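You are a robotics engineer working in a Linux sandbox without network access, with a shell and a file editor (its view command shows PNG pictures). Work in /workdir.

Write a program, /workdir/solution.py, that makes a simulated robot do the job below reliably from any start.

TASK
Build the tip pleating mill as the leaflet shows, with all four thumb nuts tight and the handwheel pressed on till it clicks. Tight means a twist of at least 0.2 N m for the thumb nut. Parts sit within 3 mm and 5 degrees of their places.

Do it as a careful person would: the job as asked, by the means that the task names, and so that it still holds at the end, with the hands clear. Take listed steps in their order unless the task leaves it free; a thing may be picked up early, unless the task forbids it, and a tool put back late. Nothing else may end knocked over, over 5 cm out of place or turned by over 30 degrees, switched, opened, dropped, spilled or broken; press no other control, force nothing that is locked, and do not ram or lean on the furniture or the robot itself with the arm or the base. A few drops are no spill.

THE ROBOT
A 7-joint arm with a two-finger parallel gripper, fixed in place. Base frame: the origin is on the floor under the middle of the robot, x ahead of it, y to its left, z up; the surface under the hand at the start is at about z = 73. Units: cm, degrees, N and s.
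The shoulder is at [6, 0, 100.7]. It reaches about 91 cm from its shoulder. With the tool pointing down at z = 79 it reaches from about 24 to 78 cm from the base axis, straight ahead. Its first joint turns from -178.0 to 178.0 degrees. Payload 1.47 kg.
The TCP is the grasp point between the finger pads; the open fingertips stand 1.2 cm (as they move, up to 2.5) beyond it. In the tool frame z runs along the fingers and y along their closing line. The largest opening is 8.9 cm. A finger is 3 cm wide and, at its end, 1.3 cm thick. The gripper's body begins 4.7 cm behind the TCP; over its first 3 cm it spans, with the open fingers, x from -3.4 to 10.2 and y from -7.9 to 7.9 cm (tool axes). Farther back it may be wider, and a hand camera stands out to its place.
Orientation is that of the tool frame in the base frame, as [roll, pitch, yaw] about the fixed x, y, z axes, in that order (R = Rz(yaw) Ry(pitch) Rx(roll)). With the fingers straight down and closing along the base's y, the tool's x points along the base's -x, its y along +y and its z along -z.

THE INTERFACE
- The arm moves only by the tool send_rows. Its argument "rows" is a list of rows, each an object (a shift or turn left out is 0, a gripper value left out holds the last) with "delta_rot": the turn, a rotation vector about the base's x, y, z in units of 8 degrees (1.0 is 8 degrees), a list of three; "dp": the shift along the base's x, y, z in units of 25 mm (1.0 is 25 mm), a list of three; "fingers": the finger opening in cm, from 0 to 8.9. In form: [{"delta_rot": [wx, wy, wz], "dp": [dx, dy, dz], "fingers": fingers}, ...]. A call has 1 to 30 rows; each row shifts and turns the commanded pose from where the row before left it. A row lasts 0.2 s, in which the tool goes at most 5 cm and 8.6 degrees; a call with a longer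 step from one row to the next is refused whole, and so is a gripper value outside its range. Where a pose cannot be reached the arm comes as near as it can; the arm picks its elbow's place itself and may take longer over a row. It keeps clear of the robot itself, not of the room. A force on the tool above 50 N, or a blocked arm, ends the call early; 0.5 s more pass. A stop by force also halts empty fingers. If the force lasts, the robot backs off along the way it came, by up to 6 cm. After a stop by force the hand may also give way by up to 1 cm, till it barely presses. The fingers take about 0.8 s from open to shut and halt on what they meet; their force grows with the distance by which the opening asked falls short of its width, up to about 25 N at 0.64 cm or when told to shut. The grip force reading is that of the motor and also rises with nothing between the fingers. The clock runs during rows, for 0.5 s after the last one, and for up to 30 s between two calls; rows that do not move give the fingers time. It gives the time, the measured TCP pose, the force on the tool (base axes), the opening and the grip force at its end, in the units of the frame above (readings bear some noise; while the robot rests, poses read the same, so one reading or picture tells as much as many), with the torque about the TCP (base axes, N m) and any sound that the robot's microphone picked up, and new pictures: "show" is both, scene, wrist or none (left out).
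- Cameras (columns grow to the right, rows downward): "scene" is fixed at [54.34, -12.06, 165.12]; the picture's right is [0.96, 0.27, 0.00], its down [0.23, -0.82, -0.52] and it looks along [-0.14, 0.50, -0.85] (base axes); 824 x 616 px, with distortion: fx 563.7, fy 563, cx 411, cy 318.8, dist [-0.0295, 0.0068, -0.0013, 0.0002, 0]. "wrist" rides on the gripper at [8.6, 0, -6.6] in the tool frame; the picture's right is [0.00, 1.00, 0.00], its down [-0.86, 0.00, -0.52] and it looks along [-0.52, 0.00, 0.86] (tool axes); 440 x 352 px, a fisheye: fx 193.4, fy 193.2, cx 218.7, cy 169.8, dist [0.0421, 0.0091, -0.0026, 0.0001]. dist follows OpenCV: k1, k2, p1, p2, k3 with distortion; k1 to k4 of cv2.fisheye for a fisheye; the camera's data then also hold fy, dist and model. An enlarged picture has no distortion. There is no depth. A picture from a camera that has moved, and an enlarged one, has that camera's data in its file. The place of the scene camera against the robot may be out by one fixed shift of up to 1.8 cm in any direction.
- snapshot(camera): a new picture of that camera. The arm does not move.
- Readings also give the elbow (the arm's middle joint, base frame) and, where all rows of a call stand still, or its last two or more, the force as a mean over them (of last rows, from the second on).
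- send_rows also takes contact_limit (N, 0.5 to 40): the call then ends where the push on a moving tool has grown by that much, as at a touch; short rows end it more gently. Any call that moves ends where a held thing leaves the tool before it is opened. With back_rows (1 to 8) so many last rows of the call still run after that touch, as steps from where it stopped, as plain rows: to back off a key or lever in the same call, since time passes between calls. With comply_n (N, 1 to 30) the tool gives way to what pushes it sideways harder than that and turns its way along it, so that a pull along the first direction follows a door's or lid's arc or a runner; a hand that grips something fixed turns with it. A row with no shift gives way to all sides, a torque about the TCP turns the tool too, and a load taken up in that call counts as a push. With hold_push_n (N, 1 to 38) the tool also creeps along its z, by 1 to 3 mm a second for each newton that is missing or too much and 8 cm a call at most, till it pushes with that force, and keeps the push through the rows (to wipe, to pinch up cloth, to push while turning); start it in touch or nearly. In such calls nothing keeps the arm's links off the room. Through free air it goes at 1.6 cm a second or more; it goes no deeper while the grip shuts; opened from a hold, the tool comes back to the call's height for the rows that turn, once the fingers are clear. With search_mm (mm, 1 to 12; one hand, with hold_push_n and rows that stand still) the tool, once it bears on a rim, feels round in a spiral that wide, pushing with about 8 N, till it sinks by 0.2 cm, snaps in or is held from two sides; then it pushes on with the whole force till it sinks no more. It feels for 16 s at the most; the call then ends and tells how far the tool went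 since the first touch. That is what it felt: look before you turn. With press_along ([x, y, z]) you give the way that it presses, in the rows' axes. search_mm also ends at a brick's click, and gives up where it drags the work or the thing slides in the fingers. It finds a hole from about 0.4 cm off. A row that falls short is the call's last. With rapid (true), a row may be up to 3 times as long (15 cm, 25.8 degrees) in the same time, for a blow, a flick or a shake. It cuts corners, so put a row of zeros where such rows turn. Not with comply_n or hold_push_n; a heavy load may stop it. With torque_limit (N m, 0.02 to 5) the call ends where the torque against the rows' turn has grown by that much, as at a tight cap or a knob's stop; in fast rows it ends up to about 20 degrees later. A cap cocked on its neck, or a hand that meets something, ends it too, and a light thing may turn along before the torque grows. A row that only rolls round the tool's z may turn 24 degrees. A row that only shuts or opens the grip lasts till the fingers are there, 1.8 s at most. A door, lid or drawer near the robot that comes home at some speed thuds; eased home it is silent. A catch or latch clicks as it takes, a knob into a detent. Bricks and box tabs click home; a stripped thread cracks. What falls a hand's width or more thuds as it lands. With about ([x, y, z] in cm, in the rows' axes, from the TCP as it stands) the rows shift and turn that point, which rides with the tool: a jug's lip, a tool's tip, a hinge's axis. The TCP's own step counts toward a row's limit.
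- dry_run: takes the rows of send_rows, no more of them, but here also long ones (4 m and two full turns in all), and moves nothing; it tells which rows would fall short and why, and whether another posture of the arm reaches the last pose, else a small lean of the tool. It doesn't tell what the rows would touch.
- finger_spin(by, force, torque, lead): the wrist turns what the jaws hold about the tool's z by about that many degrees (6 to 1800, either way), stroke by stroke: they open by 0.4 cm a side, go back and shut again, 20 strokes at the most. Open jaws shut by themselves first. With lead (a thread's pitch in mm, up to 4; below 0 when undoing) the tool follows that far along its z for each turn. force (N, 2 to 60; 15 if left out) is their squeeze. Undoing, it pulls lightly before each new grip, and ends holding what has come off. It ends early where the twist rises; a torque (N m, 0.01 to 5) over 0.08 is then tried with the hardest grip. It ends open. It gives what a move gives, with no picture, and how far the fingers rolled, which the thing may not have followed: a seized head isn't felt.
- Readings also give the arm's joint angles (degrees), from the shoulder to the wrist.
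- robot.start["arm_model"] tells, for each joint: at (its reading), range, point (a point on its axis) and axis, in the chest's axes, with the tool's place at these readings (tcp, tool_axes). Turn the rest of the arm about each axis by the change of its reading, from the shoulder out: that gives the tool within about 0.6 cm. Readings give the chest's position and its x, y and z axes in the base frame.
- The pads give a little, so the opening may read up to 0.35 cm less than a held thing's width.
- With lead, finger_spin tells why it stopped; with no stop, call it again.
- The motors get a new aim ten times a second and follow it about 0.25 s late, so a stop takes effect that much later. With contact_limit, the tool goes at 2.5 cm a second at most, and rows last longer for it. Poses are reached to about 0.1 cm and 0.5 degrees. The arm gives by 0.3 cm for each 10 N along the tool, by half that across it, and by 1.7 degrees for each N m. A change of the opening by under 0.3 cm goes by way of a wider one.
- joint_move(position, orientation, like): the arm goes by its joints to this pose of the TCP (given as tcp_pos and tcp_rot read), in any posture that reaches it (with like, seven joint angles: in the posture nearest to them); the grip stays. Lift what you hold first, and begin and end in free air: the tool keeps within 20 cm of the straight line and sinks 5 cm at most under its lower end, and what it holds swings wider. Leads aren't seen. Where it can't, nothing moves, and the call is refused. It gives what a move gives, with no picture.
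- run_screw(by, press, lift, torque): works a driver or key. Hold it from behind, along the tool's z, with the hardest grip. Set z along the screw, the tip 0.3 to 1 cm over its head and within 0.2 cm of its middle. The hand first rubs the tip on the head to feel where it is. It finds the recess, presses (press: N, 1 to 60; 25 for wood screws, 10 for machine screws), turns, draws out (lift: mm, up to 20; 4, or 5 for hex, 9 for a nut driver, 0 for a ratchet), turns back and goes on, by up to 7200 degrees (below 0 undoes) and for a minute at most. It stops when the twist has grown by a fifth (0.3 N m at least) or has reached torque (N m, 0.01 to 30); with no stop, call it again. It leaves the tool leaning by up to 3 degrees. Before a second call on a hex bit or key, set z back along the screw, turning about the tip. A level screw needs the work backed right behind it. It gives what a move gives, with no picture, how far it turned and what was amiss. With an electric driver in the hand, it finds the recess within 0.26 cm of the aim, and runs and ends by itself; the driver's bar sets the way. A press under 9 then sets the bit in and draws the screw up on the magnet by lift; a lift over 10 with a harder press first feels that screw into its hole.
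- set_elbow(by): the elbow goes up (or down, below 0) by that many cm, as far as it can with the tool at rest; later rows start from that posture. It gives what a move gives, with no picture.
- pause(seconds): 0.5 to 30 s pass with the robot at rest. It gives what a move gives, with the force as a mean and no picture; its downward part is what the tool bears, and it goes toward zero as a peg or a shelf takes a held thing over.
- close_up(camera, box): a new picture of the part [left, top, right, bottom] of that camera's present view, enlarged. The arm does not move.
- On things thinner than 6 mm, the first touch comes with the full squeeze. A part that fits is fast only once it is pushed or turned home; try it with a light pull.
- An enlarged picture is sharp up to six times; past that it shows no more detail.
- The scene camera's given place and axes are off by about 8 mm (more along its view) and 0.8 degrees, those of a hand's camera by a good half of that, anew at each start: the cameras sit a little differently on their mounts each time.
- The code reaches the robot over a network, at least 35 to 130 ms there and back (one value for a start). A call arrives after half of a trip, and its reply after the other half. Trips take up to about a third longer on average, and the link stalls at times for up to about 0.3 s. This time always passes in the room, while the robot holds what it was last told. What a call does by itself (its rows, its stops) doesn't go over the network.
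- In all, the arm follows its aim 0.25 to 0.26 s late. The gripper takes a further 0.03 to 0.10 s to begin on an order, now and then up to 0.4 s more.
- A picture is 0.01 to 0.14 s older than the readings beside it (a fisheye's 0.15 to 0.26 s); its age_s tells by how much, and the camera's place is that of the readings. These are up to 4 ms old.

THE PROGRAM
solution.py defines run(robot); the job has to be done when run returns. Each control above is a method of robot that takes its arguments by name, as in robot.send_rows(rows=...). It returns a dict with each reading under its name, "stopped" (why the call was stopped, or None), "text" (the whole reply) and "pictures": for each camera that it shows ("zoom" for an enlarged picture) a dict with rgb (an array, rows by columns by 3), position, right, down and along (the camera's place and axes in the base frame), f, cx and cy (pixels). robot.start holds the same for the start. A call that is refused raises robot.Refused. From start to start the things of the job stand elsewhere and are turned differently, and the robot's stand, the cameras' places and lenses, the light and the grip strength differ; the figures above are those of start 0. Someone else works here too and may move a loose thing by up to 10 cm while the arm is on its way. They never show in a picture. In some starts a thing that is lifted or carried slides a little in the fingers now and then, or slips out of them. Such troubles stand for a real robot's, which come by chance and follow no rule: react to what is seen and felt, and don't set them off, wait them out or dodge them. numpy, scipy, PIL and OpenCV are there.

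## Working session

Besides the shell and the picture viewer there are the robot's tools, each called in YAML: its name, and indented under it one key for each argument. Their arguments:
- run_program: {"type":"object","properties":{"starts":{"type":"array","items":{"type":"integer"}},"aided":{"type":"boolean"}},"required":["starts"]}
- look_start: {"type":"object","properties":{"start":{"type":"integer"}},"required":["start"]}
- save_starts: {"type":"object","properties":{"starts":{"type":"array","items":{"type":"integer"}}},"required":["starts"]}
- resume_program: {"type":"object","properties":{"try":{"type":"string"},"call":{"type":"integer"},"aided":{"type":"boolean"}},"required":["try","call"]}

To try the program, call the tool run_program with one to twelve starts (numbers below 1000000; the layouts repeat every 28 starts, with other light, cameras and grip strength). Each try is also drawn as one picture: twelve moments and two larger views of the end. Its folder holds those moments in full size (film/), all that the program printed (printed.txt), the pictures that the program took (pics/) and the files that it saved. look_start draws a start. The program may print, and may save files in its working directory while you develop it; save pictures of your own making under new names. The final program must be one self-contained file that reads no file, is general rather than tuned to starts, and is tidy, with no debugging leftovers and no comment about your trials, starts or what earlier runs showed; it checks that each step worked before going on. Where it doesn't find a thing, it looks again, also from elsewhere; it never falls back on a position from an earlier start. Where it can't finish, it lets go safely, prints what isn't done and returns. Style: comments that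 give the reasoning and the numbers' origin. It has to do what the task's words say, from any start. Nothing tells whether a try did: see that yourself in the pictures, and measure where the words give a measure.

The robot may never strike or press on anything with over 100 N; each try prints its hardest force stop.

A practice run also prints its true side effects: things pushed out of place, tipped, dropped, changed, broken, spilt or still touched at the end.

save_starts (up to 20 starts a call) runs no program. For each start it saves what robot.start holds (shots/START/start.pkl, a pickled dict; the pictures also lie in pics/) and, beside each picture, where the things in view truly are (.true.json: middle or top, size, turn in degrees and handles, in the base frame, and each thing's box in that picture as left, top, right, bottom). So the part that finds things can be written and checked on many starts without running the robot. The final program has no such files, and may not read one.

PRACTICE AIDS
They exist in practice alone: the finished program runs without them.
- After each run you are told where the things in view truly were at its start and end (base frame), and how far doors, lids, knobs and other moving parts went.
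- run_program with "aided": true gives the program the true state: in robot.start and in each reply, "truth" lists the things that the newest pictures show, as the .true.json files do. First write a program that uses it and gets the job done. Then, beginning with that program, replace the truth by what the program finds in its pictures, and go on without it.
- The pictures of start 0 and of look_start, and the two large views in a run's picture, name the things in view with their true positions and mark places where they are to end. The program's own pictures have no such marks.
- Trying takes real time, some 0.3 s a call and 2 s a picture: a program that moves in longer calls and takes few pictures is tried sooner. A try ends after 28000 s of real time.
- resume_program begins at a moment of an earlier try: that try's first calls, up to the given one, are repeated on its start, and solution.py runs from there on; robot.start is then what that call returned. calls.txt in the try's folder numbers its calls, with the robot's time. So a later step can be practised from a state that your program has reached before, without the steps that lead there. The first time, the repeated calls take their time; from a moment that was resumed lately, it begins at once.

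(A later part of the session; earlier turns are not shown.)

```bash
cd /workdir && cat src/30_views.py src/40_arm.py
```

```text
# ----------------------------------------------------------------------------
# Pictures, and fitting shapes to their edges
# ----------------------------------------------------------------------------
class View:
    """One picture with its camera.  `mount` is the camera's error, as a pose in its own axes."""

    def __init__(self, picture, mount=np.eye(4), hand=None):
        self.rgb = np.ascontiguousarray(picture["rgb"])
        self.height, self.width = self.rgb.shape[:2]
        axes = np.column_stack([picture["right"], picture["down"], picture["along"]])
        self.given = pose(picture["position"], Rotation.from_matrix(axes).as_matrix())
        self.f = np.array([picture["f"], picture.get("fy", picture["f"])])
        self.c = np.array([picture["cx"], picture["cy"]])
        self.dist, self.model = picture.get("dist"), picture.get("model")
        self.hand = hand        # (shape, pose) of the gripper, which hides things
        self.smooth = None
        self.set_mount(mount)

    def set_mount(self, mount):
        self.T = self.given @ mount
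        self.eye = self.T[:3, 3]

    def to_pixels(self, q):
        """Pixels of points given in the camera's axes; far outside where they can't be seen."""
        if self.model == "fisheye":
            r = np.maximum(np.hypot(q[..., 0], q[..., 1]), 1e-9)
            a = np.arctan2(r, q[..., 2])
            bent = a * np.polyval([*self.dist[::-1], 1], a * a)
            m, seen = q[..., :2] * (bent / r)[..., None], a < 1.05    # the lens' circle ends at 60 degrees
        else:
            m = q[..., :2] / np.maximum(q[..., 2:], 1e-3)
            r2 = (m * m).sum(-1)
            seen = (q[..., 2] > 0.5) & (r2 < 6)
            if self.model == "radial":
                k1, k2, p1, p2, k3 = self.dist
                x, y = m[..., 0], m[..., 1]
                seen &= r2 < 1.5
                m = m * (1 + r2 * (k1 + r2 * (k2 + r2 * k3)))[..., None] + np.stack(
                    [2 * p1 * x * y + p2 * (r2 + 2 * x * x), p1 * (r2 + 2 * y * y) + 2 * p2 * x * y], -1)
        return np.where(seen[..., None], m * self.f + self.c, -1e4)

    def project(self, points):
        return self.to_pixels((np.asarray(points, float) - self.eye) @ self.T[:3, :3])

    def inside(self, px, border=0):
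        return ((px[..., 0] >= border) & (px[..., 0] <= self.width - 1 - border)
                & (px[..., 1] >= border) & (px[..., 1] <= self.height - 1 - border))

    def hidden(self, points, screens=()):
        """Which points lie behind the gripper or one of the (shape, pose) screens."""
        out = np.zeros(len(points), bool)
        for shape, T in [*screens, *([self.hand] if self.hand else [])]:
            back = inverse(T)
            out |= shape.hides(apply(back, self.eye), apply(back, points), 0.03)
        return out

    def colours(self, px):
        if self.smooth is None:
            self.smooth = cv2.GaussianBlur(self.rgb.astype(np.float32), (0, 0), 0.7)
        px = px.astype(np.float32)
        return cv2.remap(self.smooth, px[..., 0], px[..., 1], cv2.INTER_LINEAR, borderMode=cv2.BORDER_REPLICATE)


class Edges:
    """The edges of a posed shape in one view, and the colour steps found across them."""
    KEPT = 5        # steps kept for each point

    def __init__(self, view, shape, T, reach, screens=(), step=0.3):
        self.view = view
        local, tangent = shape.edges(apply(inverse(T), view.eye), step)
        p = apply(T, local)
        px = view.project(p)
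        keep = view.inside(px, 4) & ~view.hidden(p, screens)
        self.p, self.px, tangent = p[keep], px[keep], tangent[keep] @ T[:3, :3].T
        self.count = len(self.p)
        if not self.count:
            return
        along = view.project(self.p + 0.01 * tangent) - self.px
        self.scale = view.f[0] / np.linalg.norm(self.p - view.eye, axis=1)          # pixels per cm
        # An edge that is seen end on crowds its points together; they count for less.
        self.share = np.minimum(np.linalg.norm(along, axis=1) / (0.01 * self.scale), 1)
        along = unit(along)
        self.normal = along[:, ::-1] * [1, -1]
        n = int(np.clip(reach * self.scale.mean(), 4, 50))
        across = np.arange(-n - 1, n + 2)
        grid = self.px[:, None] + across[None, :, None] * self.normal[:, None]
        profile = np.mean([view.colours(grid + s * along[:, None]) for s in (-1.5, 0, 1.5)], axis=0)
        # A step counts by its size against the brightness, so that dark faces count too.
        slope = np.linalg.norm(profile[:, 2:] - profile[:, :-2], axis=2)
        slope /= np.sqrt(profile[:, 1:-1].mean(axis=(1, 2))[:, None] + 20)
        a, b, c = slope[:, :-2], slope[:, 1:-1], slope[:, 2:]
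        peak = (b >= a) & (b > c) & (b > 0.3)
        offset = across[2:-2] + np.where(peak, (a - c) / np.minimum(2 * (a - 2 * b + c), -1e-6), 0)
        strength = np.where(peak, b / (b + 1.5), 0)
        best = np.argsort(-strength * np.exp(-(offset / n) ** 2), axis=1)[:, :self.KEPT]
        self.offset, self.strength = np.take_along_axis(offset, best, 1), np.take_along_axis(strength, best, 1)

    def rates(self, moves):
        """How fast each point crosses its edge (pixels) with each of the small moves."""
        return np.column_stack([((self.view.project(self.p + 1e-3 * apply(m, self.p)) - self.px)
                                 * self.normal).sum(1) * 1e3 for m in moves])

    def support(self, spread=0.05):
        """0 to 1: how well the edges lie on steps of the picture."""
        sigma = np.maximum(spread * self.scale, 1.0)
        near = (self.strength * np.exp(-0.5 * (self.offset / sigma[:, None]) ** 2)).max(1)
        return float(np.average(near, weights=self.share))


def settle_edges(edges, rates, wide, narrow, stiffness, at=0.0):
    """The amounts of some small moves that bring edges onto their steps.

    Each point is drawn to the steps near it, and `near` shrinks from wide to
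    narrow (cm).  stiffness holds each amount toward -at.
    """
    J = np.vstack(rates)
    offset, strength, scale, share = (np.concatenate([getattr(e, k) for e in edges])
                                      for k in ("offset", "strength", "scale", "share"))
    x = np.zeros(J.shape[1])
    for spread in np.geomspace(wide, narrow, 14):
        sigma = np.maximum(spread * scale, 0.9)
        gap = offset - (J @ x)[:, None]
        w = strength * np.exp(-0.5 * (gap / sigma[:, None]) ** 2)
        total = w.sum(1)
        pull, weight = (w * gap).sum(1) / (total + 1e-9), share * total / (total + 0.3) / sigma ** 2
        x += np.linalg.solve(J.T @ (J * weight[:, None]) + np.diag(stiffness), J.T @ (weight * pull) - stiffness * (x + at))
    return x


def slide(direction):
    """The small move of one cm along a direction."""
    return pose(direction, np.zeros((3, 3)))


def swing(axis, about):
    """The small move of one radian about an axis through a point."""
    W = np.cross(np.eye(3), axis)
    return pose(-W @ about, W)


def moved(T, moves, amounts):
    m = sum(a * m for a, m in zip(amounts, moves))
    R = cv2.Rodrigues(np.array([m[2, 1], m[0, 2], m[1, 0]]))[0]
    return pose(T[:3, 3] + apply(m, T[:3, 3]), R @ T[:3, :3])


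# ----------------------------------------------------------------------------
# The arm
# ----------------------------------------------------------------------------
def pointing_down(azimuth):
    """The tool's axes with the fingers down and the camera toward that bearing."""
    x = heading(azimuth)
    return np.column_stack([x, np.cross(-EZ, x), -EZ])


class Arm:
    """Sends poses as rows, keeps track of the commanded pose, and takes pictures."""
    ROW_CM, ROW_DEGREES = 2.5, 8.0      # the rows' units

    def __init__(self, robot):
        self.robot = robot
        self.mount = np.eye(4)          # the hand camera's mounting error, once it is known
        self.note(robot.start)
        self.aim = self.tool.copy()
        model = robot.start["arm_model"]
        shoulder, _, _, elbow, _, wrist, flange = np.array(model["point"])
        self.shoulder = shoulder + robot.start["chest position"]
        self.stretch = np.linalg.norm(elbow - shoulder) + np.linalg.norm(wrist - elbow)
        z = np.array(model["axis"][6])
        self.hand_length = (np.array(model["tcp"]) - wrist) @ z
        self.wrist_offset = np.linalg.norm(np.cross(flange - wrist, z))

    def note(self, reply):
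        self.reply = reply
        self.tool = pose(reply["tcp_pos"], Rotation.from_euler("xyz", reply["tcp_rot"], degrees=True).as_matrix())
        self.opening = reply["opening"]
        self.force = np.array(reply.get("mean force", reply["contact_force"]))

    def wrist(self, T):
        """Where the forearm ends at a pose of the tool (or at many)."""
        z = T[..., :3, 2]
        flange = T[..., :3, 3] - self.hand_length * z
        back = self.shoulder - flange
        return flange + self.wrist_offset * unit(back - (back * z).sum(-1, keepdims=True) * z)

    def slack(self, T):
        """By how much the arm could stretch further at a pose; below 0 it is out of reach."""
        return self.stretch - np.linalg.norm(self.wrist(T) - self.shoulder, axis=-1)

    def spin(self, T):
        """The angle of the last joint at a pose: 0 with the camera on the side away from the robot."""
        x, y, outward = T[..., :3, 0], T[..., :3, 1], (self.wrist(T) - self.shoulder) * [1, 1, 0]
        return np.degrees(np.arctan2((outward * y).sum(-1), (outward * x).sum(-1)))

    def unfold(self, T):
        """A pose as bearing, radius and height from the shoulder, lean (2), and spin of the last joint."""
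        d = T[:3, 3] - self.shoulder
        R = turn(EZ, -bearing(d)) @ T[:3, :3]
        lean = unit(np.cross(-EZ, R[:, 2])) * angle_between(-EZ, R[:, 2])
        upright = Rotation.from_rotvec(-lean, degrees=True).as_matrix() @ R
        return np.array([bearing(d), np.hypot(d[0], d[1]), d[2], lean[0], lean[1], bearing(upright[:, 0])])

    def fold(self, q):
        R = turn(EZ, q[0]) @ Rotation.from_rotvec([q[3], q[4], 0], degrees=True).as_matrix() @ pointing_down(q[5])
        return pose(self.shoulder + q[1] * heading(q[0]) + q[2] * EZ, R)

    def drawn_in(self, T, spare=0.7):
        """The pose, brought toward the shoulder as far as it takes to reach it."""
        inward = -unit((T[:3, 3] - self.shoulder) * [1, 1, 0])
        for _ in range(4):
            T = shifted(T, inward * max(0.0, spare - self.slack(T)))
        return T

    def line(self, a, b, step=3.5):
        """Poses on the way from a to b that keep 33 cm from the robot's axis and never turn the
        last joint through its stop."""
        qa, qb = self.unfold(a), self.unfold(b)
        last_joint = -self.reply["joint angles"][6]
        qa[5] = last_joint + wrap(qa[5] - last_joint)
        d = qb - qa
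        angle = abs(wrap(d[0]) + d[5]) + np.hypot(d[3], d[4]) + np.radians(abs(wrap(d[0]))) * np.hypot(qa[3], qa[4])
        n = int(np.ceil(max(np.linalg.norm(b[:3, 3] - a[:3, 3]) / step, angle / 7.0, 1)))
        poses = []
        for t in np.linspace(0, 1, n + 1):
            p, q = (1 - t) * a[:3, 3] + t * b[:3, 3] - self.shoulder, qa + t * d
            q[:2] = bearing(p), max(np.hypot(p[0], p[1]), min(33, qa[1], qb[1]))
            poses.append(self.fold(q))
        return poses

    @staticmethod
    def straight(a, b, step=3.5, degrees=7.5):
        w = turn_vector(b[:3, :3] @ a[:3, :3].T)
        n = int(np.ceil(max(np.linalg.norm(b[:3, 3] - a[:3, 3]) / step, np.linalg.norm(w) / degrees, 1)))
        return [pose(a[:3, 3] + t * (b[:3, 3] - a[:3, 3]),
                     Rotation.from_rotvec(t * w, degrees=True).as_matrix() @ a[:3, :3])
                for t in np.arange(1, n + 1) / n]

    def rows(self, poses):
        rows, last = [], self.aim
        for T in poses:
            w = turn_vector(T[:3, :3] @ last[:3, :3].T)
            rows.append({"dp": ((T[:3, 3] - last[:3, 3]) / self.ROW_CM).tolist(),
                         "delta_rot": (w / self.ROW_DEGREES).tolist()})
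            last = T
        return rows

    def follow(self, poses, fingers=None, rest=0, **options):
        """Go through the poses.  Returns why the arm stopped on the way, or None."""
        # A row may go 5 cm and 8.6 degrees at most.
        poses = poses[:1] + [T for a, b in zip(poses, poses[1:]) for T in self.straight(a, b, 4.8, 8.4)] + poses[-1:] * rest
        while poses:
            poses = self.straight(self.aim, poses[0], 4.8, 8.4) + poses[1:]
            part, poses = poses[:30], poses[30:]
            rows = self.rows(part)
            if fingers is not None:
                rows[0]["fingers"] = float(fingers)
            self.note(self.robot.send_rows(rows=rows, **options))
            self.track(part[-1])
            if self.reply["stopped"]:
                return self.reply["stopped"]
        return None

    def track(self, wanted):
        """Update the commanded pose.  The arm scatters about it by 0.04 cm and 0.15 degrees,
        so a reading near it only nudges it; after a stop the reading is all there is."""
        off, w = self.tool[:3, 3] - wanted[:3, 3], turn_vector(self.tool[:3, :3] @ wanted[:3, :3].T)
        near = not self.reply["stopped"] and np.linalg.norm(off) < 0.3
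        self.aim = pose(wanted[:3, 3] + (0.3 if near else 1) * off,
                        Rotation.from_rotvec(w * (0.2 if near and np.linalg.norm(w) < 0.8 else 1),
                                             degrees=True).as_matrix() @ wanted[:3, :3])

    def is_at(self, T):
        return np.linalg.norm(self.tool[:3, 3] - T[:3, 3]) < 0.3 and angle_apart(self.tool, T) < 2

    def heard(self, sound):
        return any(line.startswith("heard") and sound in line for line in self.reply["text"].splitlines())

    def move(self, T, step=3.5, **options):
        return self.follow(self.straight(self.aim, T, step), **options)

    def grip(self, opening):
        self.note(self.robot.send_rows(rows=[{"fingers": float(opening)}]))
        return self.opening

    def spin_fingers(self, **arguments):
        self.note(self.robot.finger_spin(**arguments))
        self.aim = self.tool.copy()

    def wait(self, seconds=0.6):
        self.note(self.robot.pause(seconds=seconds))

    def view(self, picture):
        tool = View(picture).given @ inverse(CAMERA)
        view = View(picture, self.mount, (hand_screen(self.opening), tool))
        view.tool = tool
        return view

    def look(self):
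        """The hand camera's whole picture."""
        return self.view(self.robot.snapshot(camera="wrist")["pictures"]["wrist"])

    def look_at(self, points, margin=5):
        """An enlarged picture of the hand camera round some points; None if they are out of view."""
        lens = View(self.robot.start["pictures"]["wrist"])
        px = lens.to_pixels(apply(inverse(self.tool @ CAMERA @ self.mount), points))
        px = px[lens.inside(px, 2)]
        if len(px) < 0.5 * len(points):
            return None
        mid, half = (px.min(0) + px.max(0)) / 2, np.maximum((px.max(0) - px.min(0)) / 2 + margin, 30)
        box = np.concatenate([np.maximum(mid - half, 0), np.minimum(mid + half, [lens.width, lens.height])])
        return self.view(self.robot.close_up(camera="wrist", box=box.tolist())["pictures"]["zoom"])
```

```bash
cd /workdir && cat src/50_finding.py src/55_bench.py
```

```text
# ----------------------------------------------------------------------------
# Finding things by colour and outline
# ----------------------------------------------------------------------------
class Chart:
    """A square grid on the bench."""

    def __init__(self, centre, half, cell):
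        self.cell, self.n = cell, int(2 * half / cell)
        self.corner = np.array(centre, float) - [half, half, 0]
        self.points = self.point(np.dstack(np.meshgrid(np.arange(self.n), np.arange(self.n))))

    def point(self, index):
        index = np.asarray(index, float)
        return self.corner + self.cell * np.concatenate([index, np.zeros_like(index[..., :1])], -1)

    def index(self, points):
        return (points[..., :2] - self.corner[:2]) / self.cell

    def read(self, layer, points):
        i = np.clip(np.rint(self.index(points)).astype(int), 0, self.n - 1)
        return layer[i[..., 1], i[..., 0]]

    def disc(self, radius):
        return cv2.getStructuringElement(cv2.MORPH_ELLIPSE, (2 * int(round(radius / self.cell)) + 1,) * 2)


def blurred(layer, sigma):
    """A wide Gaussian blur, done at a coarser scale for speed."""
    k = max(1, int(sigma / 3))
    small = cv2.resize(layer.astype(np.float32), None, fx=1 / k, fy=1 / k, interpolation=cv2.INTER_AREA)
    return cv2.resize(cv2.GaussianBlur(small, (0, 0), sigma / k), layer.shape[1::-1])


class TopView:
    """A picture laid flat on the chart, its colours taken against those of the bench's wood.

    A tint is (log R/G, log G/B, log G).  Less the wood's tint nearby, it hardly
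    changes with the light or the camera's colour cast.
    """

    def __init__(self, view, chart):
        self.view, self.chart = view, chart
        px, sight = view.project(chart.points), view.eye - chart.points
        behind_hand = view.hidden(chart.points[::4, ::4].reshape(-1, 3)).reshape(px[::4, ::4].shape[:2])
        behind_hand = cv2.resize(cv2.dilate(behind_hand.astype(np.uint8), np.ones((3, 3))), px.shape[1::-1])
        self.seen = view.inside(px, 2) & (behind_hand == 0) & (unit(sight)[..., 2] > 0.3)
        rgb = view.colours(px)
        log = np.log(rgb + 6)
        tint = np.dstack([log[..., 0] - log[..., 1], log[..., 1] - log[..., 2], log[..., 1]])
        self.tint = tint - self.wood_tint(tint)
        # In a patch of sun the wood's red is clipped; it is still yellower than anything white.
        sunlit = self.seen & (rgb[..., 0] > 248) & (self.tint[..., 0] < 0.05) & (np.abs(self.tint[..., 1]) < 0.11)
        self.wood = np.maximum(self.like(WOOD_TINT), sunlit)

    def wood_tint(self, tint):
        """The wood is the commonest bright warm tint; it is then followed across light and shade."""
        warm = self.seen & (tint[..., 0] > -0.02) & (tint[..., 1] > 0.12) & (tint[..., 2] > 4.4)
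        if not warm.any():
            return np.array([0.17, 0.27, 5.1])
        counts, a, b = np.histogram2d(*tint[warm][:, :2].T, bins=40, range=[(-0.1, 0.5), (0.1, 0.7)])
        i, j = np.unravel_index(cv2.GaussianBlur(counts, (0, 0), 1.5).argmax(), counts.shape)
        wood = warm & (np.abs(tint[..., :2] - [a[i], b[j]]).max(-1) < 0.05)
        usual = np.median(tint[wood if wood.any() else warm], axis=0).astype(np.float32)
        local = usual
        for sigma in (10, 5):
            wood = self.seen & (np.abs(tint - local) < [0.06, 0.07, 0.4]).all(-1)
            total = blurred(tint * wood[..., None], sigma / self.chart.cell) + 0.02 * local
            local = total / (blurred(wood, sigma / self.chart.cell)[..., None] + 0.02)
        return local

    def like(self, ranges):
        """0 to 1: how well each cell's tint lies in the ranges."""
        lo, hi = np.array(ranges, np.float32).T
        inside = np.minimum(self.tint - lo, hi - self.tint) / np.float32([0.06, 0.08, 0.25])
        return np.clip(inside.min(-1) + 0.5, 0, 1) * self.seen

    def outline(self, shape, T, first=(0, 0), size=None):
        """The cells that a posed shape covers in this view."""
        mask, eye = np.zeros((size or self.chart.n,) * 2, np.uint8), self.view.eye
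        for corners in shape.hulls:
            d = apply(T, corners) - eye
            far = (eye[2] - self.chart.corner[2]) / np.maximum(-d[:, 2:], 1.0)
            cells = self.chart.index(eye + d * far) - first
            cv2.fillConvexPoly(mask, cv2.convexHull(np.rint(cells * 16).astype(np.int32)), 1, shift=4)
        return mask

    def cover(self, things):
        mask = np.zeros_like(self.seen)
        for shape, T in things:
            mask |= self.outline(shape, T) > 0
        return mask


class Search:
    """Looks for one kind of thing in a top view, leaving out the cells that known things cover."""

    def __init__(self, top, kind, covered=False, ground=False):
        self.top, self.kind, self.chart = top, kind, top.chart
        self.open = (top.seen & ~np.asarray(covered)).astype(np.float32)
        self.like = top.like(kind.tint) * self.open * (1 - top.wood)
        self.ground = np.maximum(top.wood, ground) * self.open
        self.rim = self.chart.disc(0.5 + 0.1 * kind.shape.size)

    def spots(self, where, most):
        """Places in `where` (a mask) that are rich in the thing's colour and poor in it further out."""
        sigma = 0.4 * self.kind.shape.size / self.chart.cell
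        rich = (blurred(self.like, sigma) - blurred(self.like, 2 * sigma)) * where
        rich *= np.minimum(3 * blurred(self.ground, 2 * sigma) / (blurred(self.open, 2 * sigma) + 0.01), 1)
        out = []
        while len(out) < most and rich.max() > 0.03:
            i, j = np.unravel_index(rich.argmax(), rich.shape)
            out.append(self.chart.point((j, i)))
            cv2.circle(rich, (int(j), int(i)), int(2 * sigma), 0, -1)
        return out

    def match(self, poses, reach):
        """Each of the poses, shifted by up to `reach` to where it matches best: (score, pose).

        The score is 1 where the outline is filled with the thing's colour and has bare ground round it.
        """
        shape, chart, eye = self.kind.shape, self.chart, self.top.view.eye
        sight = apply(poses[0], shape.mid) - eye
        middle = chart.index(eye + sight * (chart.corner[2] - eye[2]) / sight[2])
        half = int((shape.size * min(np.linalg.norm(sight) / -sight[2], 1.6) * 1.15 + 1.2) / chart.cell)
        play, first = int(np.ceil(reach / chart.cell)), np.rint(middle).astype(int) - half
        size = (fft.next_fast_len(2 * (half + play) + 1, real=True),) * 2
        cut = np.float32([[1, 0, play - first[0]], [0, 1, play - first[1]]])
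        like, opened, ground = fft.rfft2([cv2.warpAffine(m, cut, size, flags=cv2.INTER_NEAREST)
                                          for m in (self.like, self.open, self.ground)])
        bodies = np.array([self.top.outline(shape, T, first, 2 * half + 1) for T in poses])
        rims = np.array([cv2.dilate(body, self.rim) - body for body in bodies])
        bodies, rims = (np.conj(fft.rfft2(np.float32(m / (m.sum((1, 2), keepdims=True) + 1)), size)) for m in (bodies, rims))
        filled, in_view, spilt, rim_in_view, bare = (
            fft.irfft2(layer * masks, size)[:, :2 * play + 1, :2 * play + 1]
            for layer, masks in ((like, bodies), (opened, bodies), (like, rims), (opened, rims), (ground, rims)))
        score = filled / np.maximum(in_view, 0.5) - spilt / np.maximum(rim_in_view, 0.3)
        score *= np.minimum((bare + 0.03) / (0.4 * rim_in_view + 0.03), 1) * (0.8 + 0.2 * in_view)
        nearer = sight[2] / (chart.corner[2] - eye[2])      # a raised thing shifts less than its image
        out = []
        for T, scores in zip(poses, score):
            i, j = np.unravel_index(scores.argmax(), scores.shape)
            out.append((float(scores[i, j]), shifted(T, np.array([j - play, i - play, 0]) * chart.cell * nearer)))
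        return out

    def match_at(self, spot, rest, level):
        """The good matches near a spot, the best first: in a resting posture at that level, at any yaw."""
        shape, eye = self.kind.shape, self.top.view.eye
        height = level + apply(rest, shape.mid)[2]
        middle = eye + (spot - eye) * (height - eye[2]) / (spot[2] - eye[2])
        # Turning about the vertical brings it back to the same look this many times.
        repeats = sum((rest @ S @ inverse(rest))[2, 2] > 0.99 for S in self.kind.alike)
        poses = [pose(middle, turn(EZ, yaw) @ rest[:3, :3]) @ pose(-shape.mid) for yaw in range(0, 360 // repeats, 10)]
        matches = self.match(poses, 0.6 * shape.size)
        score = np.array([m[0] for m in matches])
        peak = (score >= np.roll(score, 1)) & (score >= np.roll(score, -1)) & (score > score.max() - 0.15)
        return [matches[i] for i in np.argsort(-score) if peak[i]][:4]


def flat_moves(T):
    return [slide(EX), slide(EY), swing(EZ, T[:3, 3])]


def fit(views, shape, T, wide, moves=flat_moves, stiffness=1.0, screens=()):
    """Fit a shape to the edges in some views, from up to `wide` cm off.  Returns its pose and support."""
    at = 0.0
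    for spread in (wide, wide / 3, 0.04):
        edges = [Edges(v, shape, T, 3 * spread, screens, max(0.15, shape.size / 40)) for v in views if v]
        edges = [e for e in edges if e.count >= 8]
        if not edges:
            return T, 0.0
        ways = moves(T)
        x = settle_edges(edges, [e.rates(ways) for e in edges], spread, spread / 2, np.ones(len(ways)) * stiffness, at)
        T, at = moved(T, ways, x), at + x
    return T, float(np.average([e.support() for e in edges], weights=[e.count for e in edges]))


# ----------------------------------------------------------------------------
# What is known of the bench
# ----------------------------------------------------------------------------
def find_base(view, shoulder):
    """The base's pose in one picture, or None."""
    chart = Chart((*shoulder[:2], BENCH_HEIGHT), 100, 0.5)
    search = Search(TopView(view, chart), BASE)
    radius = np.linalg.norm((chart.points - shoulder)[..., :2], axis=-1)
    spots = search.spots((radius > 28) & (radius < 85), 4)
    matches = [search.match_at(spot, BASE.rests[0], BENCH_HEIGHT)[0] for spot in spots]
    for score, T in sorted(matches, key=lambda m: -m[0]):
        if score > 0.5:
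            # The outline is nearly the same both ways round; the edges of posts and fence are not.
            T, support = max((fit([view], BASE.shape, T @ flat_pose(0, 0, 0, yaw), 1.0) for yaw in (0, 180)),
                             key=lambda f: f[1])
            if support > 0.38:
                return T
    return None


class Part:
    """One part.  T is its pose (None while it isn't known), good to `doubt` cm."""

    def __init__(self, kind):
        self.kind, self.shape = kind, kind.shape
        self.T, self.doubt = None, np.inf
        self.last_seen = None       # where to look first
        self.set_aside = 0          # how often it was put down to be gripped anew
        self.fell = False           # it may then lie any way up
        self.held = self.placed = False

    @property
    def loose(self):
        return self.T is not None and not self.held and not self.placed

    @property
    def middle(self):
        return apply(self.T, self.shape.mid)

    def lose(self):
        if self.T is not None:
            self.last_seen = self.middle
        self.T, self.doubt, self.held, self.placed = None, np.inf, False, False


class Bench:
    def __init__(self, base, shoulder):
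        self.base, self.board, self.board_doubt = base, None, np.inf
        self.height = base[2, 3]
        self.log = []
        self.parts = [Part(kind) for kind, _ in STEPS]
        self.chart = Chart(base[:3, 3], 64, 0.25)
        self.radius = np.linalg.norm((self.chart.points - shoulder)[..., :2], axis=-1)
        x, y, _ = np.moveaxis(apply(inverse(base), self.chart.points), -1, 0)
        # The kit's stretch of the bench; other kits with like parts lie 65 cm and more to either side.
        self.zone = (np.abs(x) < 57) & (y > -25) & (self.radius < 92)
        self.behind = y > 0
        self.wood = np.zeros_like(self.zone)            # cells that were seen bare
        self.hidden = np.zeros_like(self.zone)          # cells that were seen covered by a known thing
        self.surface = self.room_behind = self.room_on_wood = None

    def things(self, but=None):
        """(shape, pose) of all known things that stand on the bench or the base."""
        fixed = [(BASE.shape, self.base)] + ([] if self.board is None else [(BOARD.shape, self.board)])
        return fixed + [(p.shape, p.T) for p in self.parts if p.T is not None and not p.held and p is not but]

    def level(self, point):
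        """The height of the surface at a point: the base's plate, the board or the bench."""
        for plate, T in ((BASE.shape.solids[0], self.base), (BOARD.shape.solids[0], self.board)):
            if T is not None and (np.abs(apply(inverse(T), point) - plate.mid) < plate.half)[:2].all():
                return self.height + 2 * plate.half[2]
        return self.height

    def survey(self, view, fixed_camera=False):
        """Take in a wide picture: check the known parts, look for the missing ones, note bare bench.

        The fixed camera's place is less sure and the arm may stand in its view, so it only adds.
        """
        top = TopView(view, self.chart)

        def doubt(point):
            return 1.0 if fixed_camera else 0.05 + (np.linalg.norm(point - view.eye) / 70) ** 2

        self.find_board(top, doubt)
        covers = {p: top.outline(p.shape, p.T) > 0 for p in self.parts if p.T is not None and not p.held}
        base = top.outline(BASE.shape, self.base) > 0
        board = np.zeros_like(base) if self.board is None else top.outline(BOARD.shape, self.board) > 0
        self.note_wood(top, base | board, fixed_camera)
        uprights = top.cover([(UPRIGHTS, self.base)])

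        def search_for(part):
            # A part on the base's plate shows against it, unless it has the plate's own grey.
            on_plate = part.fell and part.kind not in (NUT, STEEL)
            covered = np.any([uprights if on_plate else base] + [c for p, c in covers.items() if p is not part], axis=0)
            return Search(top, part.kind, covered, board | base)

        for part in self.parts:
            if part.loose and not fixed_camera and doubt(part.middle) < 0.5:
                self.check(part, search_for(part), covers.pop(part), doubt(part.middle))
                if part.T is not None:
                    covers[part] = top.outline(part.shape, part.T) > 0
        # Parts of a telling colour go first, so that they can't be taken for others.
        for kind in (WHEEL, GUIDE, TRAY, BLUE, STEEL, BRASS, WHITE, BROWN, NUT):
            missing = [p for p in self.parts if p.kind is kind and p.T is None]
            if missing:
                for part, T in zip(missing, self.find(missing, search_for(max(missing, key=lambda p: p.fell)))):
                    part.T = T
                    part.doubt = doubt(part.middle)
                    covers[part] = top.outline(part.shape, part.T) > 0
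        self.note_room(top, np.any([base, board, *covers.values()], axis=0))

    def find_board(self, top, doubt):
        if self.board is None:
            search = Search(top, BOARD, top.outline(BASE.shape, self.base) > 0)
            search.like = np.max([search.like] + [top.like(k.tint) * search.open for k in (STEEL, BRASS, WHEEL)], axis=0)
            matches = [search.match_at(spot, BOARD.rests[0], self.height)[0] for spot in search.spots(self.zone, 4)]
            starts = [T for score, T in sorted(matches, key=lambda m: -m[0]) if score > 0.6]
        else:
            starts = [self.board] if doubt(self.board[:3, 3]) < self.board_doubt else []
        for T in starts:
            if top.view.inside(top.view.project(apply(T, BOARD.shape.corners))).mean() > 0.7:
                T, support = fit([top.view], BOARD.shape, T, 0.7, screens=[(BASE.shape, self.base)])
                if support > 0.35:
                    self.board, self.board_doubt = T, doubt(T[:3, 3])
                    return

    def check(self, part, search, cover, doubt):
        """Is the part still where it was?  Sharpen its pose if this picture tells more."""
        if not cover.any() or search.open[cover].mean() < 0.7:
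            return
        play = min(part.doubt, 1.0)
        poses = [moved(part.T, [swing(EZ, part.middle)], [np.radians(a * play)]) for a in (0, -8, 8)]
        score, T = max(search.match(poses, 0.3 + 1.5 * play + doubt), key=lambda m: m[0])
        if score < 0.25:
            part.lose()
            return
        shifted_by = np.linalg.norm(T[:3, 3] - part.T[:3, 3])
        if doubt < part.doubt or shifted_by > 0.3 + doubt:
            T, support = fit([search.top.view], part.shape, T, 0.4, screens=self.things(part))
            if support > 0.25:
                part.T, part.doubt = T, doubt

    def find(self, missing, search):
        """The poses of the sightings of some like parts, the best first."""
        kind, sightings, found = search.kind, [], []
        for spot in search.spots(self.zone & self.surface, len(missing) + 3):
            for rest in kind.rests[:None if any(p.fell for p in missing) else 1]:
                matches = search.match_at(spot, rest, self.height)
                level = self.level(apply(matches[0][1], kind.shape.mid))
                for score, T in matches if level == self.height else search.match_at(spot, rest, level):
                    if score > 0.35:
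                        T, support = fit([search.top.view], kind.shape, T, 0.4, screens=self.things())
                        if score + 2 * support > 1.42 and self.chart.read(self.surface, apply(T, kind.shape.mid)):
                            sightings.append((score + 2 * support, T))
                            self.log.append((kind.name, round(score, 2), round(support, 2), T))
        for _, T in sorted(sightings, key=lambda s: -s[0]):
            if all(kind.shape.distance(apply(inverse(U) @ T, kind.shape.mid)) > 0.7 for U in found):
                found.append(T)
        return found

    def note_wood(self, top, fixtures, fixed_camera):
        """The bench's surface is where wood was seen, with the gaps closed that the kit leaves in it."""
        near = fixed_camera | (np.linalg.norm(self.chart.points - top.view.eye, axis=-1) < 65)
        self.wood |= cv2.erode(((top.wood > 0.5) & near).astype(np.uint8), self.chart.disc(0.5)) > 0
        self.hidden |= fixtures & top.seen
        self.surface = self.signed_distance(self.signed_distance(self.wood | self.hidden) > 6) > 5

    def note_room(self, top, known):
        """Whatever behind the base was never seen bare may be the leaflet or a carton: the hand keeps off it."""
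        self.hidden |= known & top.seen
        unknown = cv2.morphologyEx((~self.wood & ~self.hidden).astype(np.uint8), cv2.MORPH_OPEN, self.chart.disc(2.5))
        self.room_on_wood = self.signed_distance(unknown > 0)
        self.room_behind = self.signed_distance((unknown > 0) & self.behind)

    def signed_distance(self, mask):
        out, inside = (cv2.distanceTransform(m.astype(np.uint8), cv2.DIST_L2, 3) for m in (~mask, mask))
        return (out - inside) * self.chart.cell

    def relief(self, margin, but=None):
        """A chart of how high things stand above the bench, each widened by the margin."""
        heights = np.zeros(self.zone.shape, np.float32)
        solids = [apply(T, corners) for shape, T in self.things(but) for corners in shape.hulls]
        for corners in sorted(solids, key=lambda c: c[:, 2].max()):
            cells = np.rint(self.chart.index(corners)).astype(np.int32)
            cv2.fillConvexPoly(heights, cv2.convexHull(cells), float(corners[:, 2].max() - self.height))
        # The cartons are 15 cm tall; the leaflet leans back and is 27 cm tall.
        unknown = np.where(self.room_behind < 1, np.clip(15 - 2 * self.room_behind, 15, 27), 0)
        return np.maximum(cv2.dilate(heights, self.chart.disc(margin)), unknown)

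    def free_spots(self, part, most=3):
        """Bare places near a part where the hand can stand upright over it."""
        room = np.minimum(self.signed_distance(self.relief(0, part) > 0), self.room_on_wood) - part.shape.size
        cost = (np.linalg.norm(self.chart.points - part.middle, axis=-1) / 10 + np.maximum(7 - room, 0)
                + np.maximum(np.abs(self.radius - 54) - 8, 0) / 2 + np.maximum(12 - self.room_behind, 0) / 2)
        cost[(room < 1.5) | ~self.zone | ~self.wood | (self.radius > 68)] = np.inf
        spots = []
        while len(spots) < most and np.isfinite(cost.min()):
            i, j = np.unravel_index(cost.argmin(), cost.shape)
            spots.append(self.chart.point((j, i)))
            cost[np.linalg.norm(self.chart.points - spots[-1], axis=-1) < 8] = np.inf
        return spots
```

```bash
cd /workdir && cat src/60_planning.py src/65_looking.py
```

```text
# ----------------------------------------------------------------------------
# Choosing grasps and ways
# ----------------------------------------------------------------------------
PICK_PLAY, RELEASE_PLAY = 1.3, 0.8      # how much wider than a part the fingers open


@functools.lru_cache(None)
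def grasps(kind):
    """All grasps of a kind of part: the tool's poses in the part's axes, the widths and the costs.

    The hand may lean about the closing line and hold the part off the pads' middle; that lets
    a leaning hand pinch a low part with the corners of its pads.
    """
    out = []
    for pinch in kind.pinches:
        for side, lean, aside, depth in itertools.product(SIDES, range(0, 360, 15), (0, -0.45, 0.45, -0.9, 0.9), pinch.depths):
            y = side * np.eye(3)[pinch.axis]
            z = turn(y, lean) @ np.eye(3)[pinch.axis - 1]
            x = np.cross(y, z)
            tcp = pinch.middle - aside * x + (depth - tip_length(pinch.width)) * z
            out.append((pose(tcp, np.column_stack([x, y, z])), pinch.width,
                        pinch.cost + abs(aside) + 1.5 * (pinch.depths[0] - depth)))
    return [np.array(column) for column in zip(*out)]


class Plan:
    """Grip a part with the tool at `pick`; let go of it when it has the pose `goal`."""

    def __init__(self, pick, width, goal, cost, final):
        self.pick, self.width, self.goal, self.cost, self.final = pick, width, goal, cost, final


class Planner:
    """Plans for one part among the things as they are known now."""
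    MOST_LEAN = 62          # beyond this the hand's body meets the bench, and the reach grows no more
    MOST_SPIN = 160         # the last joint ends at 175 degrees

    def __init__(self, arm, bench, part):
        self.arm, self.bench, self.part, self.kind = arm, bench, part, part.kind
        self.cloud = np.vstack([apply(T, shape.skin(0.3)) for shape, T in bench.things(part)])
        self.cloud = self.cloud[self.cloud[:, 2] > bench.height + 0.1].astype(np.float32)

    def comfort(self, tools, width, fair_lean=25):
        """What each tool pose costs for its lean, its reach and its nearness to the bench and to
        unknown things; infinite where it can't be taken."""
        arm, bench = self.arm, self.bench
        lean = np.degrees(np.arccos(np.clip(-tools[:, 2, 2], -1, 1)))
        slack, spin = arm.slack(tools), np.abs(arm.spin(tools))
        inward = -(tools[:, :3, 2] * unit((tools[:, :3, 3] - arm.shoulder) * [1, 1, 0])).sum(1)
        cost = (lean / fair_lean) ** 2 + 0.6 * np.maximum(2.5 - slack, 0) + np.maximum(spin - 130, 0) / 20 + 4 * np.maximum(inward, 0)
        ok = (lean < self.MOST_LEAN) & (slack > 0.3) & (spin < self.MOST_SPIN) & (np.abs(tools[:, 2, 1]) < 0.72)
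        corners = hand_shape(width, PICK_PLAY).corners @ tools[ok, :3, :3].transpose(0, 2, 1) + tools[ok, None, :3, 3]
        above = corners[..., 2] - bench.height
        room = bench.chart.read(bench.room_behind, corners) + np.maximum(above - 15, 0)
        cost[ok] += np.where(above.min(1) < 0.2, np.inf, 2 * np.maximum(1.5 - room.min(1), 0))
        return np.where(ok, cost, np.inf)

    def crowding(self, tool, width, play, own):
        """What a tool pose costs for the least gap between the things (the part itself at pose `own`)
        and the forearm or the hand, with the hand's way in along its z."""
        cloud = np.vstack([self.cloud, apply(own, self.part.shape.skin(0.3))])
        wrist = self.arm.wrist(tool)
        tall, along = cloud[cloud[:, 2] > wrist[2] - 9] - wrist, unit(self.arm.shoulder - wrist)
        if (np.linalg.norm(tall - np.outer(np.maximum(tall @ along, 0), along), axis=1) < 7).any():
            return np.inf
        q = apply(inverse(tool), cloud)
        q = q[(np.abs(q - [3, 0, -13]) < [9.5, 9.7, 16.5]).all(1)]
        gap = 0.8
        for box in hand_shape(width, play).all:
            d = q - box.mid
            gap = np.max([np.abs(d[:, 0]) - box.half[0], np.abs(d[:, 1]) - box.half[1], d[:, 2] - box.half[2]], axis=0).min(initial=gap)
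            if gap < 0.12:
                return np.inf
        return 4 * (0.8 - gap) ** 2 / 0.8

    def picks(self, most=1500):
        """Ways to grip the part where it lies, about in the order of their cost: (cost, tool pose, width)."""
        G, widths, costs = grasps(self.kind)
        tools = (self.part.T @ self.kind.alike[:, None] @ G).reshape(-1, 4, 4)
        widths, costs = np.tile(widths, len(self.kind.alike)), np.tile(costs, len(self.kind.alike))
        # Turns that leave the part as it was give the same tool pose more than once.
        keep = np.unique(np.round(np.column_stack([tools[:, :3].reshape(-1, 12), widths]), 3) + 0.0, axis=0, return_index=True)[1]
        tools, widths, costs = tools[keep], widths[keep], costs[keep]
        for width in set(widths):
            costs[widths == width] += self.comfort(tools[widths == width], width)
        costs += angle_apart(tools, self.arm.tool) / 200
        return [(costs[i], tools[i], widths[i]) for i in np.argsort(costs)[:most] if np.isfinite(costs[i])]

    def best_place(self, pick, width, goals, costs, limit, final):
        """The cheapest of some poses to bring the part to, if gripped at `pick`: (cost, pose)."""
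        tools = goals @ inverse(self.part.T) @ pick
        # A part goes in best with the tool upright; a nut only so, as it is spun about the tool's z.
        fair_lean = 50 if not final else 1 if self.kind is NUT else 12
        costs = costs + self.comfort(tools, width, fair_lean) + angle_apart(tools, pick) / 300
        best = (limit, None)
        for i in np.argsort(costs)[:8]:
            if costs[i] < best[0]:
                cost = costs[i] + self.crowding(tools[i], width, RELEASE_PLAY, goals[i])
                if cost < best[0]:
                    best = (cost, goals[i])
        return best

    def best_plan(self, picks, goals, costs, final, limit):
        best, least = None, np.min(costs)
        for cost, pick, width in picks:
            if cost + least >= limit:
                break
            place_cost, goal = self.best_place(pick, width, goals, costs, limit - cost, final)
            if goal is not None:
                cost += place_cost + self.crowding(pick, width, PICK_PLAY, self.part.T)
                if cost < limit:
                    best, limit = Plan(pick, width, goal, cost, final), cost - 0.05
        return best

    def asides(self, goal):
        """Poses in which to put the part down on the way, and their costs: the nearer to the way
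        that it stands in the mill, the better."""
        poses, costs = [], []
        extra = 10 if self.kind in (STEEL, BRASS, WHEEL) else 4       # those may roll
        for k, spot in enumerate(self.bench.free_spots(self.part)):
            for step, rest in enumerate(self.kind.rests):
                for yaw in range(0, 360, 30):
                    T = flat_pose(*spot, yaw) @ pose(-apply(rest, self.part.shape.mid) * [1, 1, 0]) @ rest
                    poses += list(T @ self.kind.alike)
                    turned = angle_apart(T, goal @ self.kind.alike).min()
                    costs += [extra + 0.5 * k + 12 * step + turned / 120] * len(self.kind.alike)
        return np.array(poses), np.array(costs)

    def plan(self, goal):
        """Straight to the goal if one grasp suits both ends; else to a free place, to be gripped anew."""
        picks = self.picks()
        direct = self.best_plan(picks, goal @ self.kind.alike, 0.0, True, 30)
        if direct and (direct.cost < 6 or self.part.set_aside):
            return direct
        poses, costs = self.asides(goal)
        aside = len(poses) and self.best_plan(picks, poses, costs, False, direct.cost if direct else 100)
        return aside or direct


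def way_over(arm, bench, goal, load=None):
    """Poses from here to the goal, raised so that the hand and its load (points in the tool's axes)
    pass 2.5 cm from everything.  It stays low where it can, so that nothing has far to fall."""
    poses = arm.line(arm.aim, goal)
    points = np.vstack([hand_shape(round(arm.opening, 1)).skin(2.0), *([] if load is None else [load])])
    relief = bench.height + bench.relief(2.5) + 2.5
    lifts = np.array([max(0, (bench.chart.read(relief, p) - p[:, 2]).max()) for p in (apply(T, points) for T in poses)])
    if not lifts.any():
        return [arm.drawn_in(T, 0.3) for T in poses]
    # Rise a row early, come down a row late, and leave no dip between two obstacles.
    z = np.array([T[2, 3] for T in poses]) + maximum_filter1d(lifts, 3)
    z = np.minimum(np.maximum.accumulate(z), np.maximum.accumulate(z[::-1])[::-1])
    rows = np.arange(len(z))
    z = (z - 3.0 * np.abs(rows[:, None] - rows)).max(1)
    raised = [arm.drawn_in(shifted(T, (height - T[2, 3]) * EZ), 0.3) for T, height in zip(poses, z)]
    return arm.straight(arm.aim, raised[0]) + raised + raised[-1:] + arm.straight(raised[-1], goal)


# ----------------------------------------------------------------------------
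# Looking round
# ----------------------------------------------------------------------------
class Unfinished(Exception):
    """The job can't go on."""


def six_moves(T):
    return [slide(T[:3, i]) for i in range(3)] + [swing(T[:3, i], T[:3, 3]) for i in range(3)]


def free_height_moves(T):
    return flat_moves(T) + [slide(EZ)]


def viewpoint(arm, target, distance, spin, lean=(0, 0)):
    """A tool pose from which the hand camera sees a point, 16 degrees off the tool's z and so clear of the fingers."""
    R = arm.fold([bearing(target - arm.shoulder), 0, 0, *lean, spin])[:3, :3]
    eye = target - distance * R @ turn(EY, -16) @ EZ
    return arm.drawn_in(pose(eye - R @ CAMERA[:3, 3], R))


def calibrate(views, base):
    """Fit the base's pose and the hand camera's mounting error to views from several sides.

    The error turns with the hand and the base doesn't, which tells them apart.
    Returns both, and the least support among the views.
    """
    mount, at = np.eye(4), np.zeros(10)
    # Expected errors: any for the base, 0.3 cm for the bench's height, 0.5 cm and 0.6 degrees for the mount.
    stiffness = 1 / np.array([3, 3, 0.1, 0.3] + [0.5] * 3 + [0.01] * 3) ** 2
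    for spread in (1.0, 0.6, 0.3, 0.15, 0.08, 0.04, 0.04):
        edges = [e for e in (Edges(v, BASE.shape, base, 3 * spread) for v in views) if e.count >= 8]
        moves = free_height_moves(base)
        rates = [np.hstack([e.rates(moves), -e.rates(six_moves(e.view.T))]) for e in edges]
        x = settle_edges(edges, rates, spread, spread / 2, stiffness, at)
        base, mount, at = moved(base, moves, x[:4]), mount @ moved(np.eye(4), six_moves(np.eye(4)), x[4:]), at + x
        for view in views:
            view.set_mount(mount)
    return base, mount, min(e.support() for e in edges)


class Lookout:
    """Finds the base, calibrates the hand camera on it, and keeps the picture of the bench up to date."""

    def __init__(self, arm):
        self.arm, self.robot = arm, arm.robot
        self.bench = None
        self.scene_mount = None

    def go(self, T, **options):
        """Take the empty hand to a pose over everything.  False if it didn't get there."""
        arm = self.arm
        poses = way_over(arm, self.bench, T) if self.bench else [arm.drawn_in(P) for P in arm.line(arm.aim, T)]
        return not arm.follow(poses, rest=2, **options) and arm.is_at(T)

    def first_sight(self):
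        """The base's rough pose, from the fixed camera or else from a sweep with the hand camera."""
        arm = self.arm
        base = find_base(View(self.robot.start["pictures"]["scene"]), arm.shoulder)
        start = bearing(arm.tool[:3, 3] - arm.shoulder)
        for offset in (0, -35, 35, -70, 70, -105):
            if base is not None:
                break
            target = (arm.shoulder + 52 * heading(start + offset)) * [1, 1, 0] + BENCH_HEIGHT * EZ
            self.go(viewpoint(arm, target, 45, 90), fingers=WIDEST)
            base = find_base(arm.look(), arm.shoulder)
        if base is None:
            raise Unfinished("the mill's base is not to be seen")
        return base

    def begin(self):
        arm, base = self.arm, self.first_sight()
        first = 1 if arm.spin(arm.tool) > 0 else -1
        wide, close = [], []
        # Spins of 110 degrees either way show the mount's error across the tool, leans its error along it.
        for spin, lean in ((110 * first, (25, 0)), (0, (0, -28)), (-110 * first, (-25, 0)), (-20 * first, (0, 10)),
                           (60 * first, (0, 0)), (140 * first, (0, 0))):
            self.go(viewpoint(arm, apply(base, 4 * EZ), 33, spin, lean), fingers=WIDEST)
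            wide.append(arm.look())
            if not close:
                seen = find_base(wide[-1], arm.shoulder)
                if seen is None:
                    continue
                base = seen
            close.append(arm.look_at(apply(base, BASE.shape.corners), 10) or wide[-1])
            if len(close) >= 4:
                fitted, arm.mount, support = calibrate(close, base)
                if support > 0.35:
                    break
        else:
            raise Unfinished("the hand camera can't make out the mill's base")
        self.bench = Bench(fitted, arm.shoulder)
        self.survey_scene()
        for view in wide:
            view.set_mount(arm.mount)
            self.bench.survey(view)
        self.seek(self.bench.parts, 4)

    def survey_scene(self):
        """Take in the fixed camera's picture, moved so that the base is where the hand camera found it."""
        first = self.scene_mount is None
        view = View((self.robot.start if first else self.robot.snapshot(camera="scene"))["pictures"]["scene"])
        if first:
            seen = find_base(view, self.arm.shoulder)
            agrees = seen is not None and np.abs(seen - self.bench.base).max() < 8 and angle_apart(seen, self.bench.base) < 8
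            self.scene_mount = inverse(view.T) @ self.bench.base @ inverse(seen) @ view.T if agrees else np.eye(4)
        view.set_mount(self.scene_mount)
        self.bench.survey(view, fixed_camera=True)

    def look_down_on(self, target, distance=24, spin=None):
        """Bring the hand camera over a point; the hand leans out to far ones."""
        arm = self.arm
        spin = np.clip(arm.spin(arm.tool), -120, 120) if spin is None else spin
        lean = np.clip(2 * (np.hypot(*(target - arm.shoulder)[:2]) - 62), 0, 35)
        self.go(viewpoint(arm, target, distance, spin, (0, -lean)), fingers=WIDEST)

    def seek(self, parts, most=99, enough=all):
        """Look from one place after another till the parts are found."""
        arm, bench = self.arm, self.bench
        places = [(p.last_seen, 26, None) for p in parts if p.T is None and p.last_seen is not None]
        places += [(P, 24, 0 if abs(arm.spin(arm.tool)) > 50 else 100) for P, _, _ in places]
        places += [(apply(bench.base, (x, y, 0)), 38, spin) for spin in (-70, 70)
                   for x, y in ((-28, 4), (28, 4), (0, 10), (-14, -8), (14, -8), (-45, 12), (45, 12))]
        for k, (target, distance, spin) in enumerate(places[:most]):
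            if enough(p.T is not None for p in parts):
                return
            self.look_down_on(target, distance, spin)
            bench.survey(arm.look())
            if k % 3 == 0 and not enough(p.T is not None for p in parts):
                self.survey_scene()

    def examine(self, part):
        """Look round from where the hand is, then closely at the part.  False if it isn't there."""
        arm, bench, expected = self.arm, self.bench, part.middle
        bench.survey(arm.look())
        if part.T is None or np.linalg.norm(part.middle - expected) > 3:
            return False
        view = arm.look_at(apply(part.T, part.shape.corners), 12)
        if view is None:
            return False
        # From afar a part may have been taken the wrong way round, or a roller by the wrong rib.
        starts = [part.T]
        if part.kind in (STEEL, WHEEL, GUIDE, TRAY):
            starts.append(moved(part.T, [swing(EZ, part.middle)], [np.pi / 2 if part.kind is TRAY else np.pi]))
        if part.kind in (STEEL, BRASS):
            starts = [T @ pose(x * EX) for T in starts for x in (0, -0.5, 0.5, -1, 1)]
        on_bench = bench.level(part.middle) == bench.height
        moves = flat_moves if on_bench else free_height_moves
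        T, support = max((fit([view], part.shape, T, 0.3, moves, screens=bench.things(part)) for T in starts),
                         key=lambda f: f[1])
        if support < 0.25:
            part.lose()
            part.fell = True
            return False
        part.T, part.doubt = T, 0.03
        return True
```

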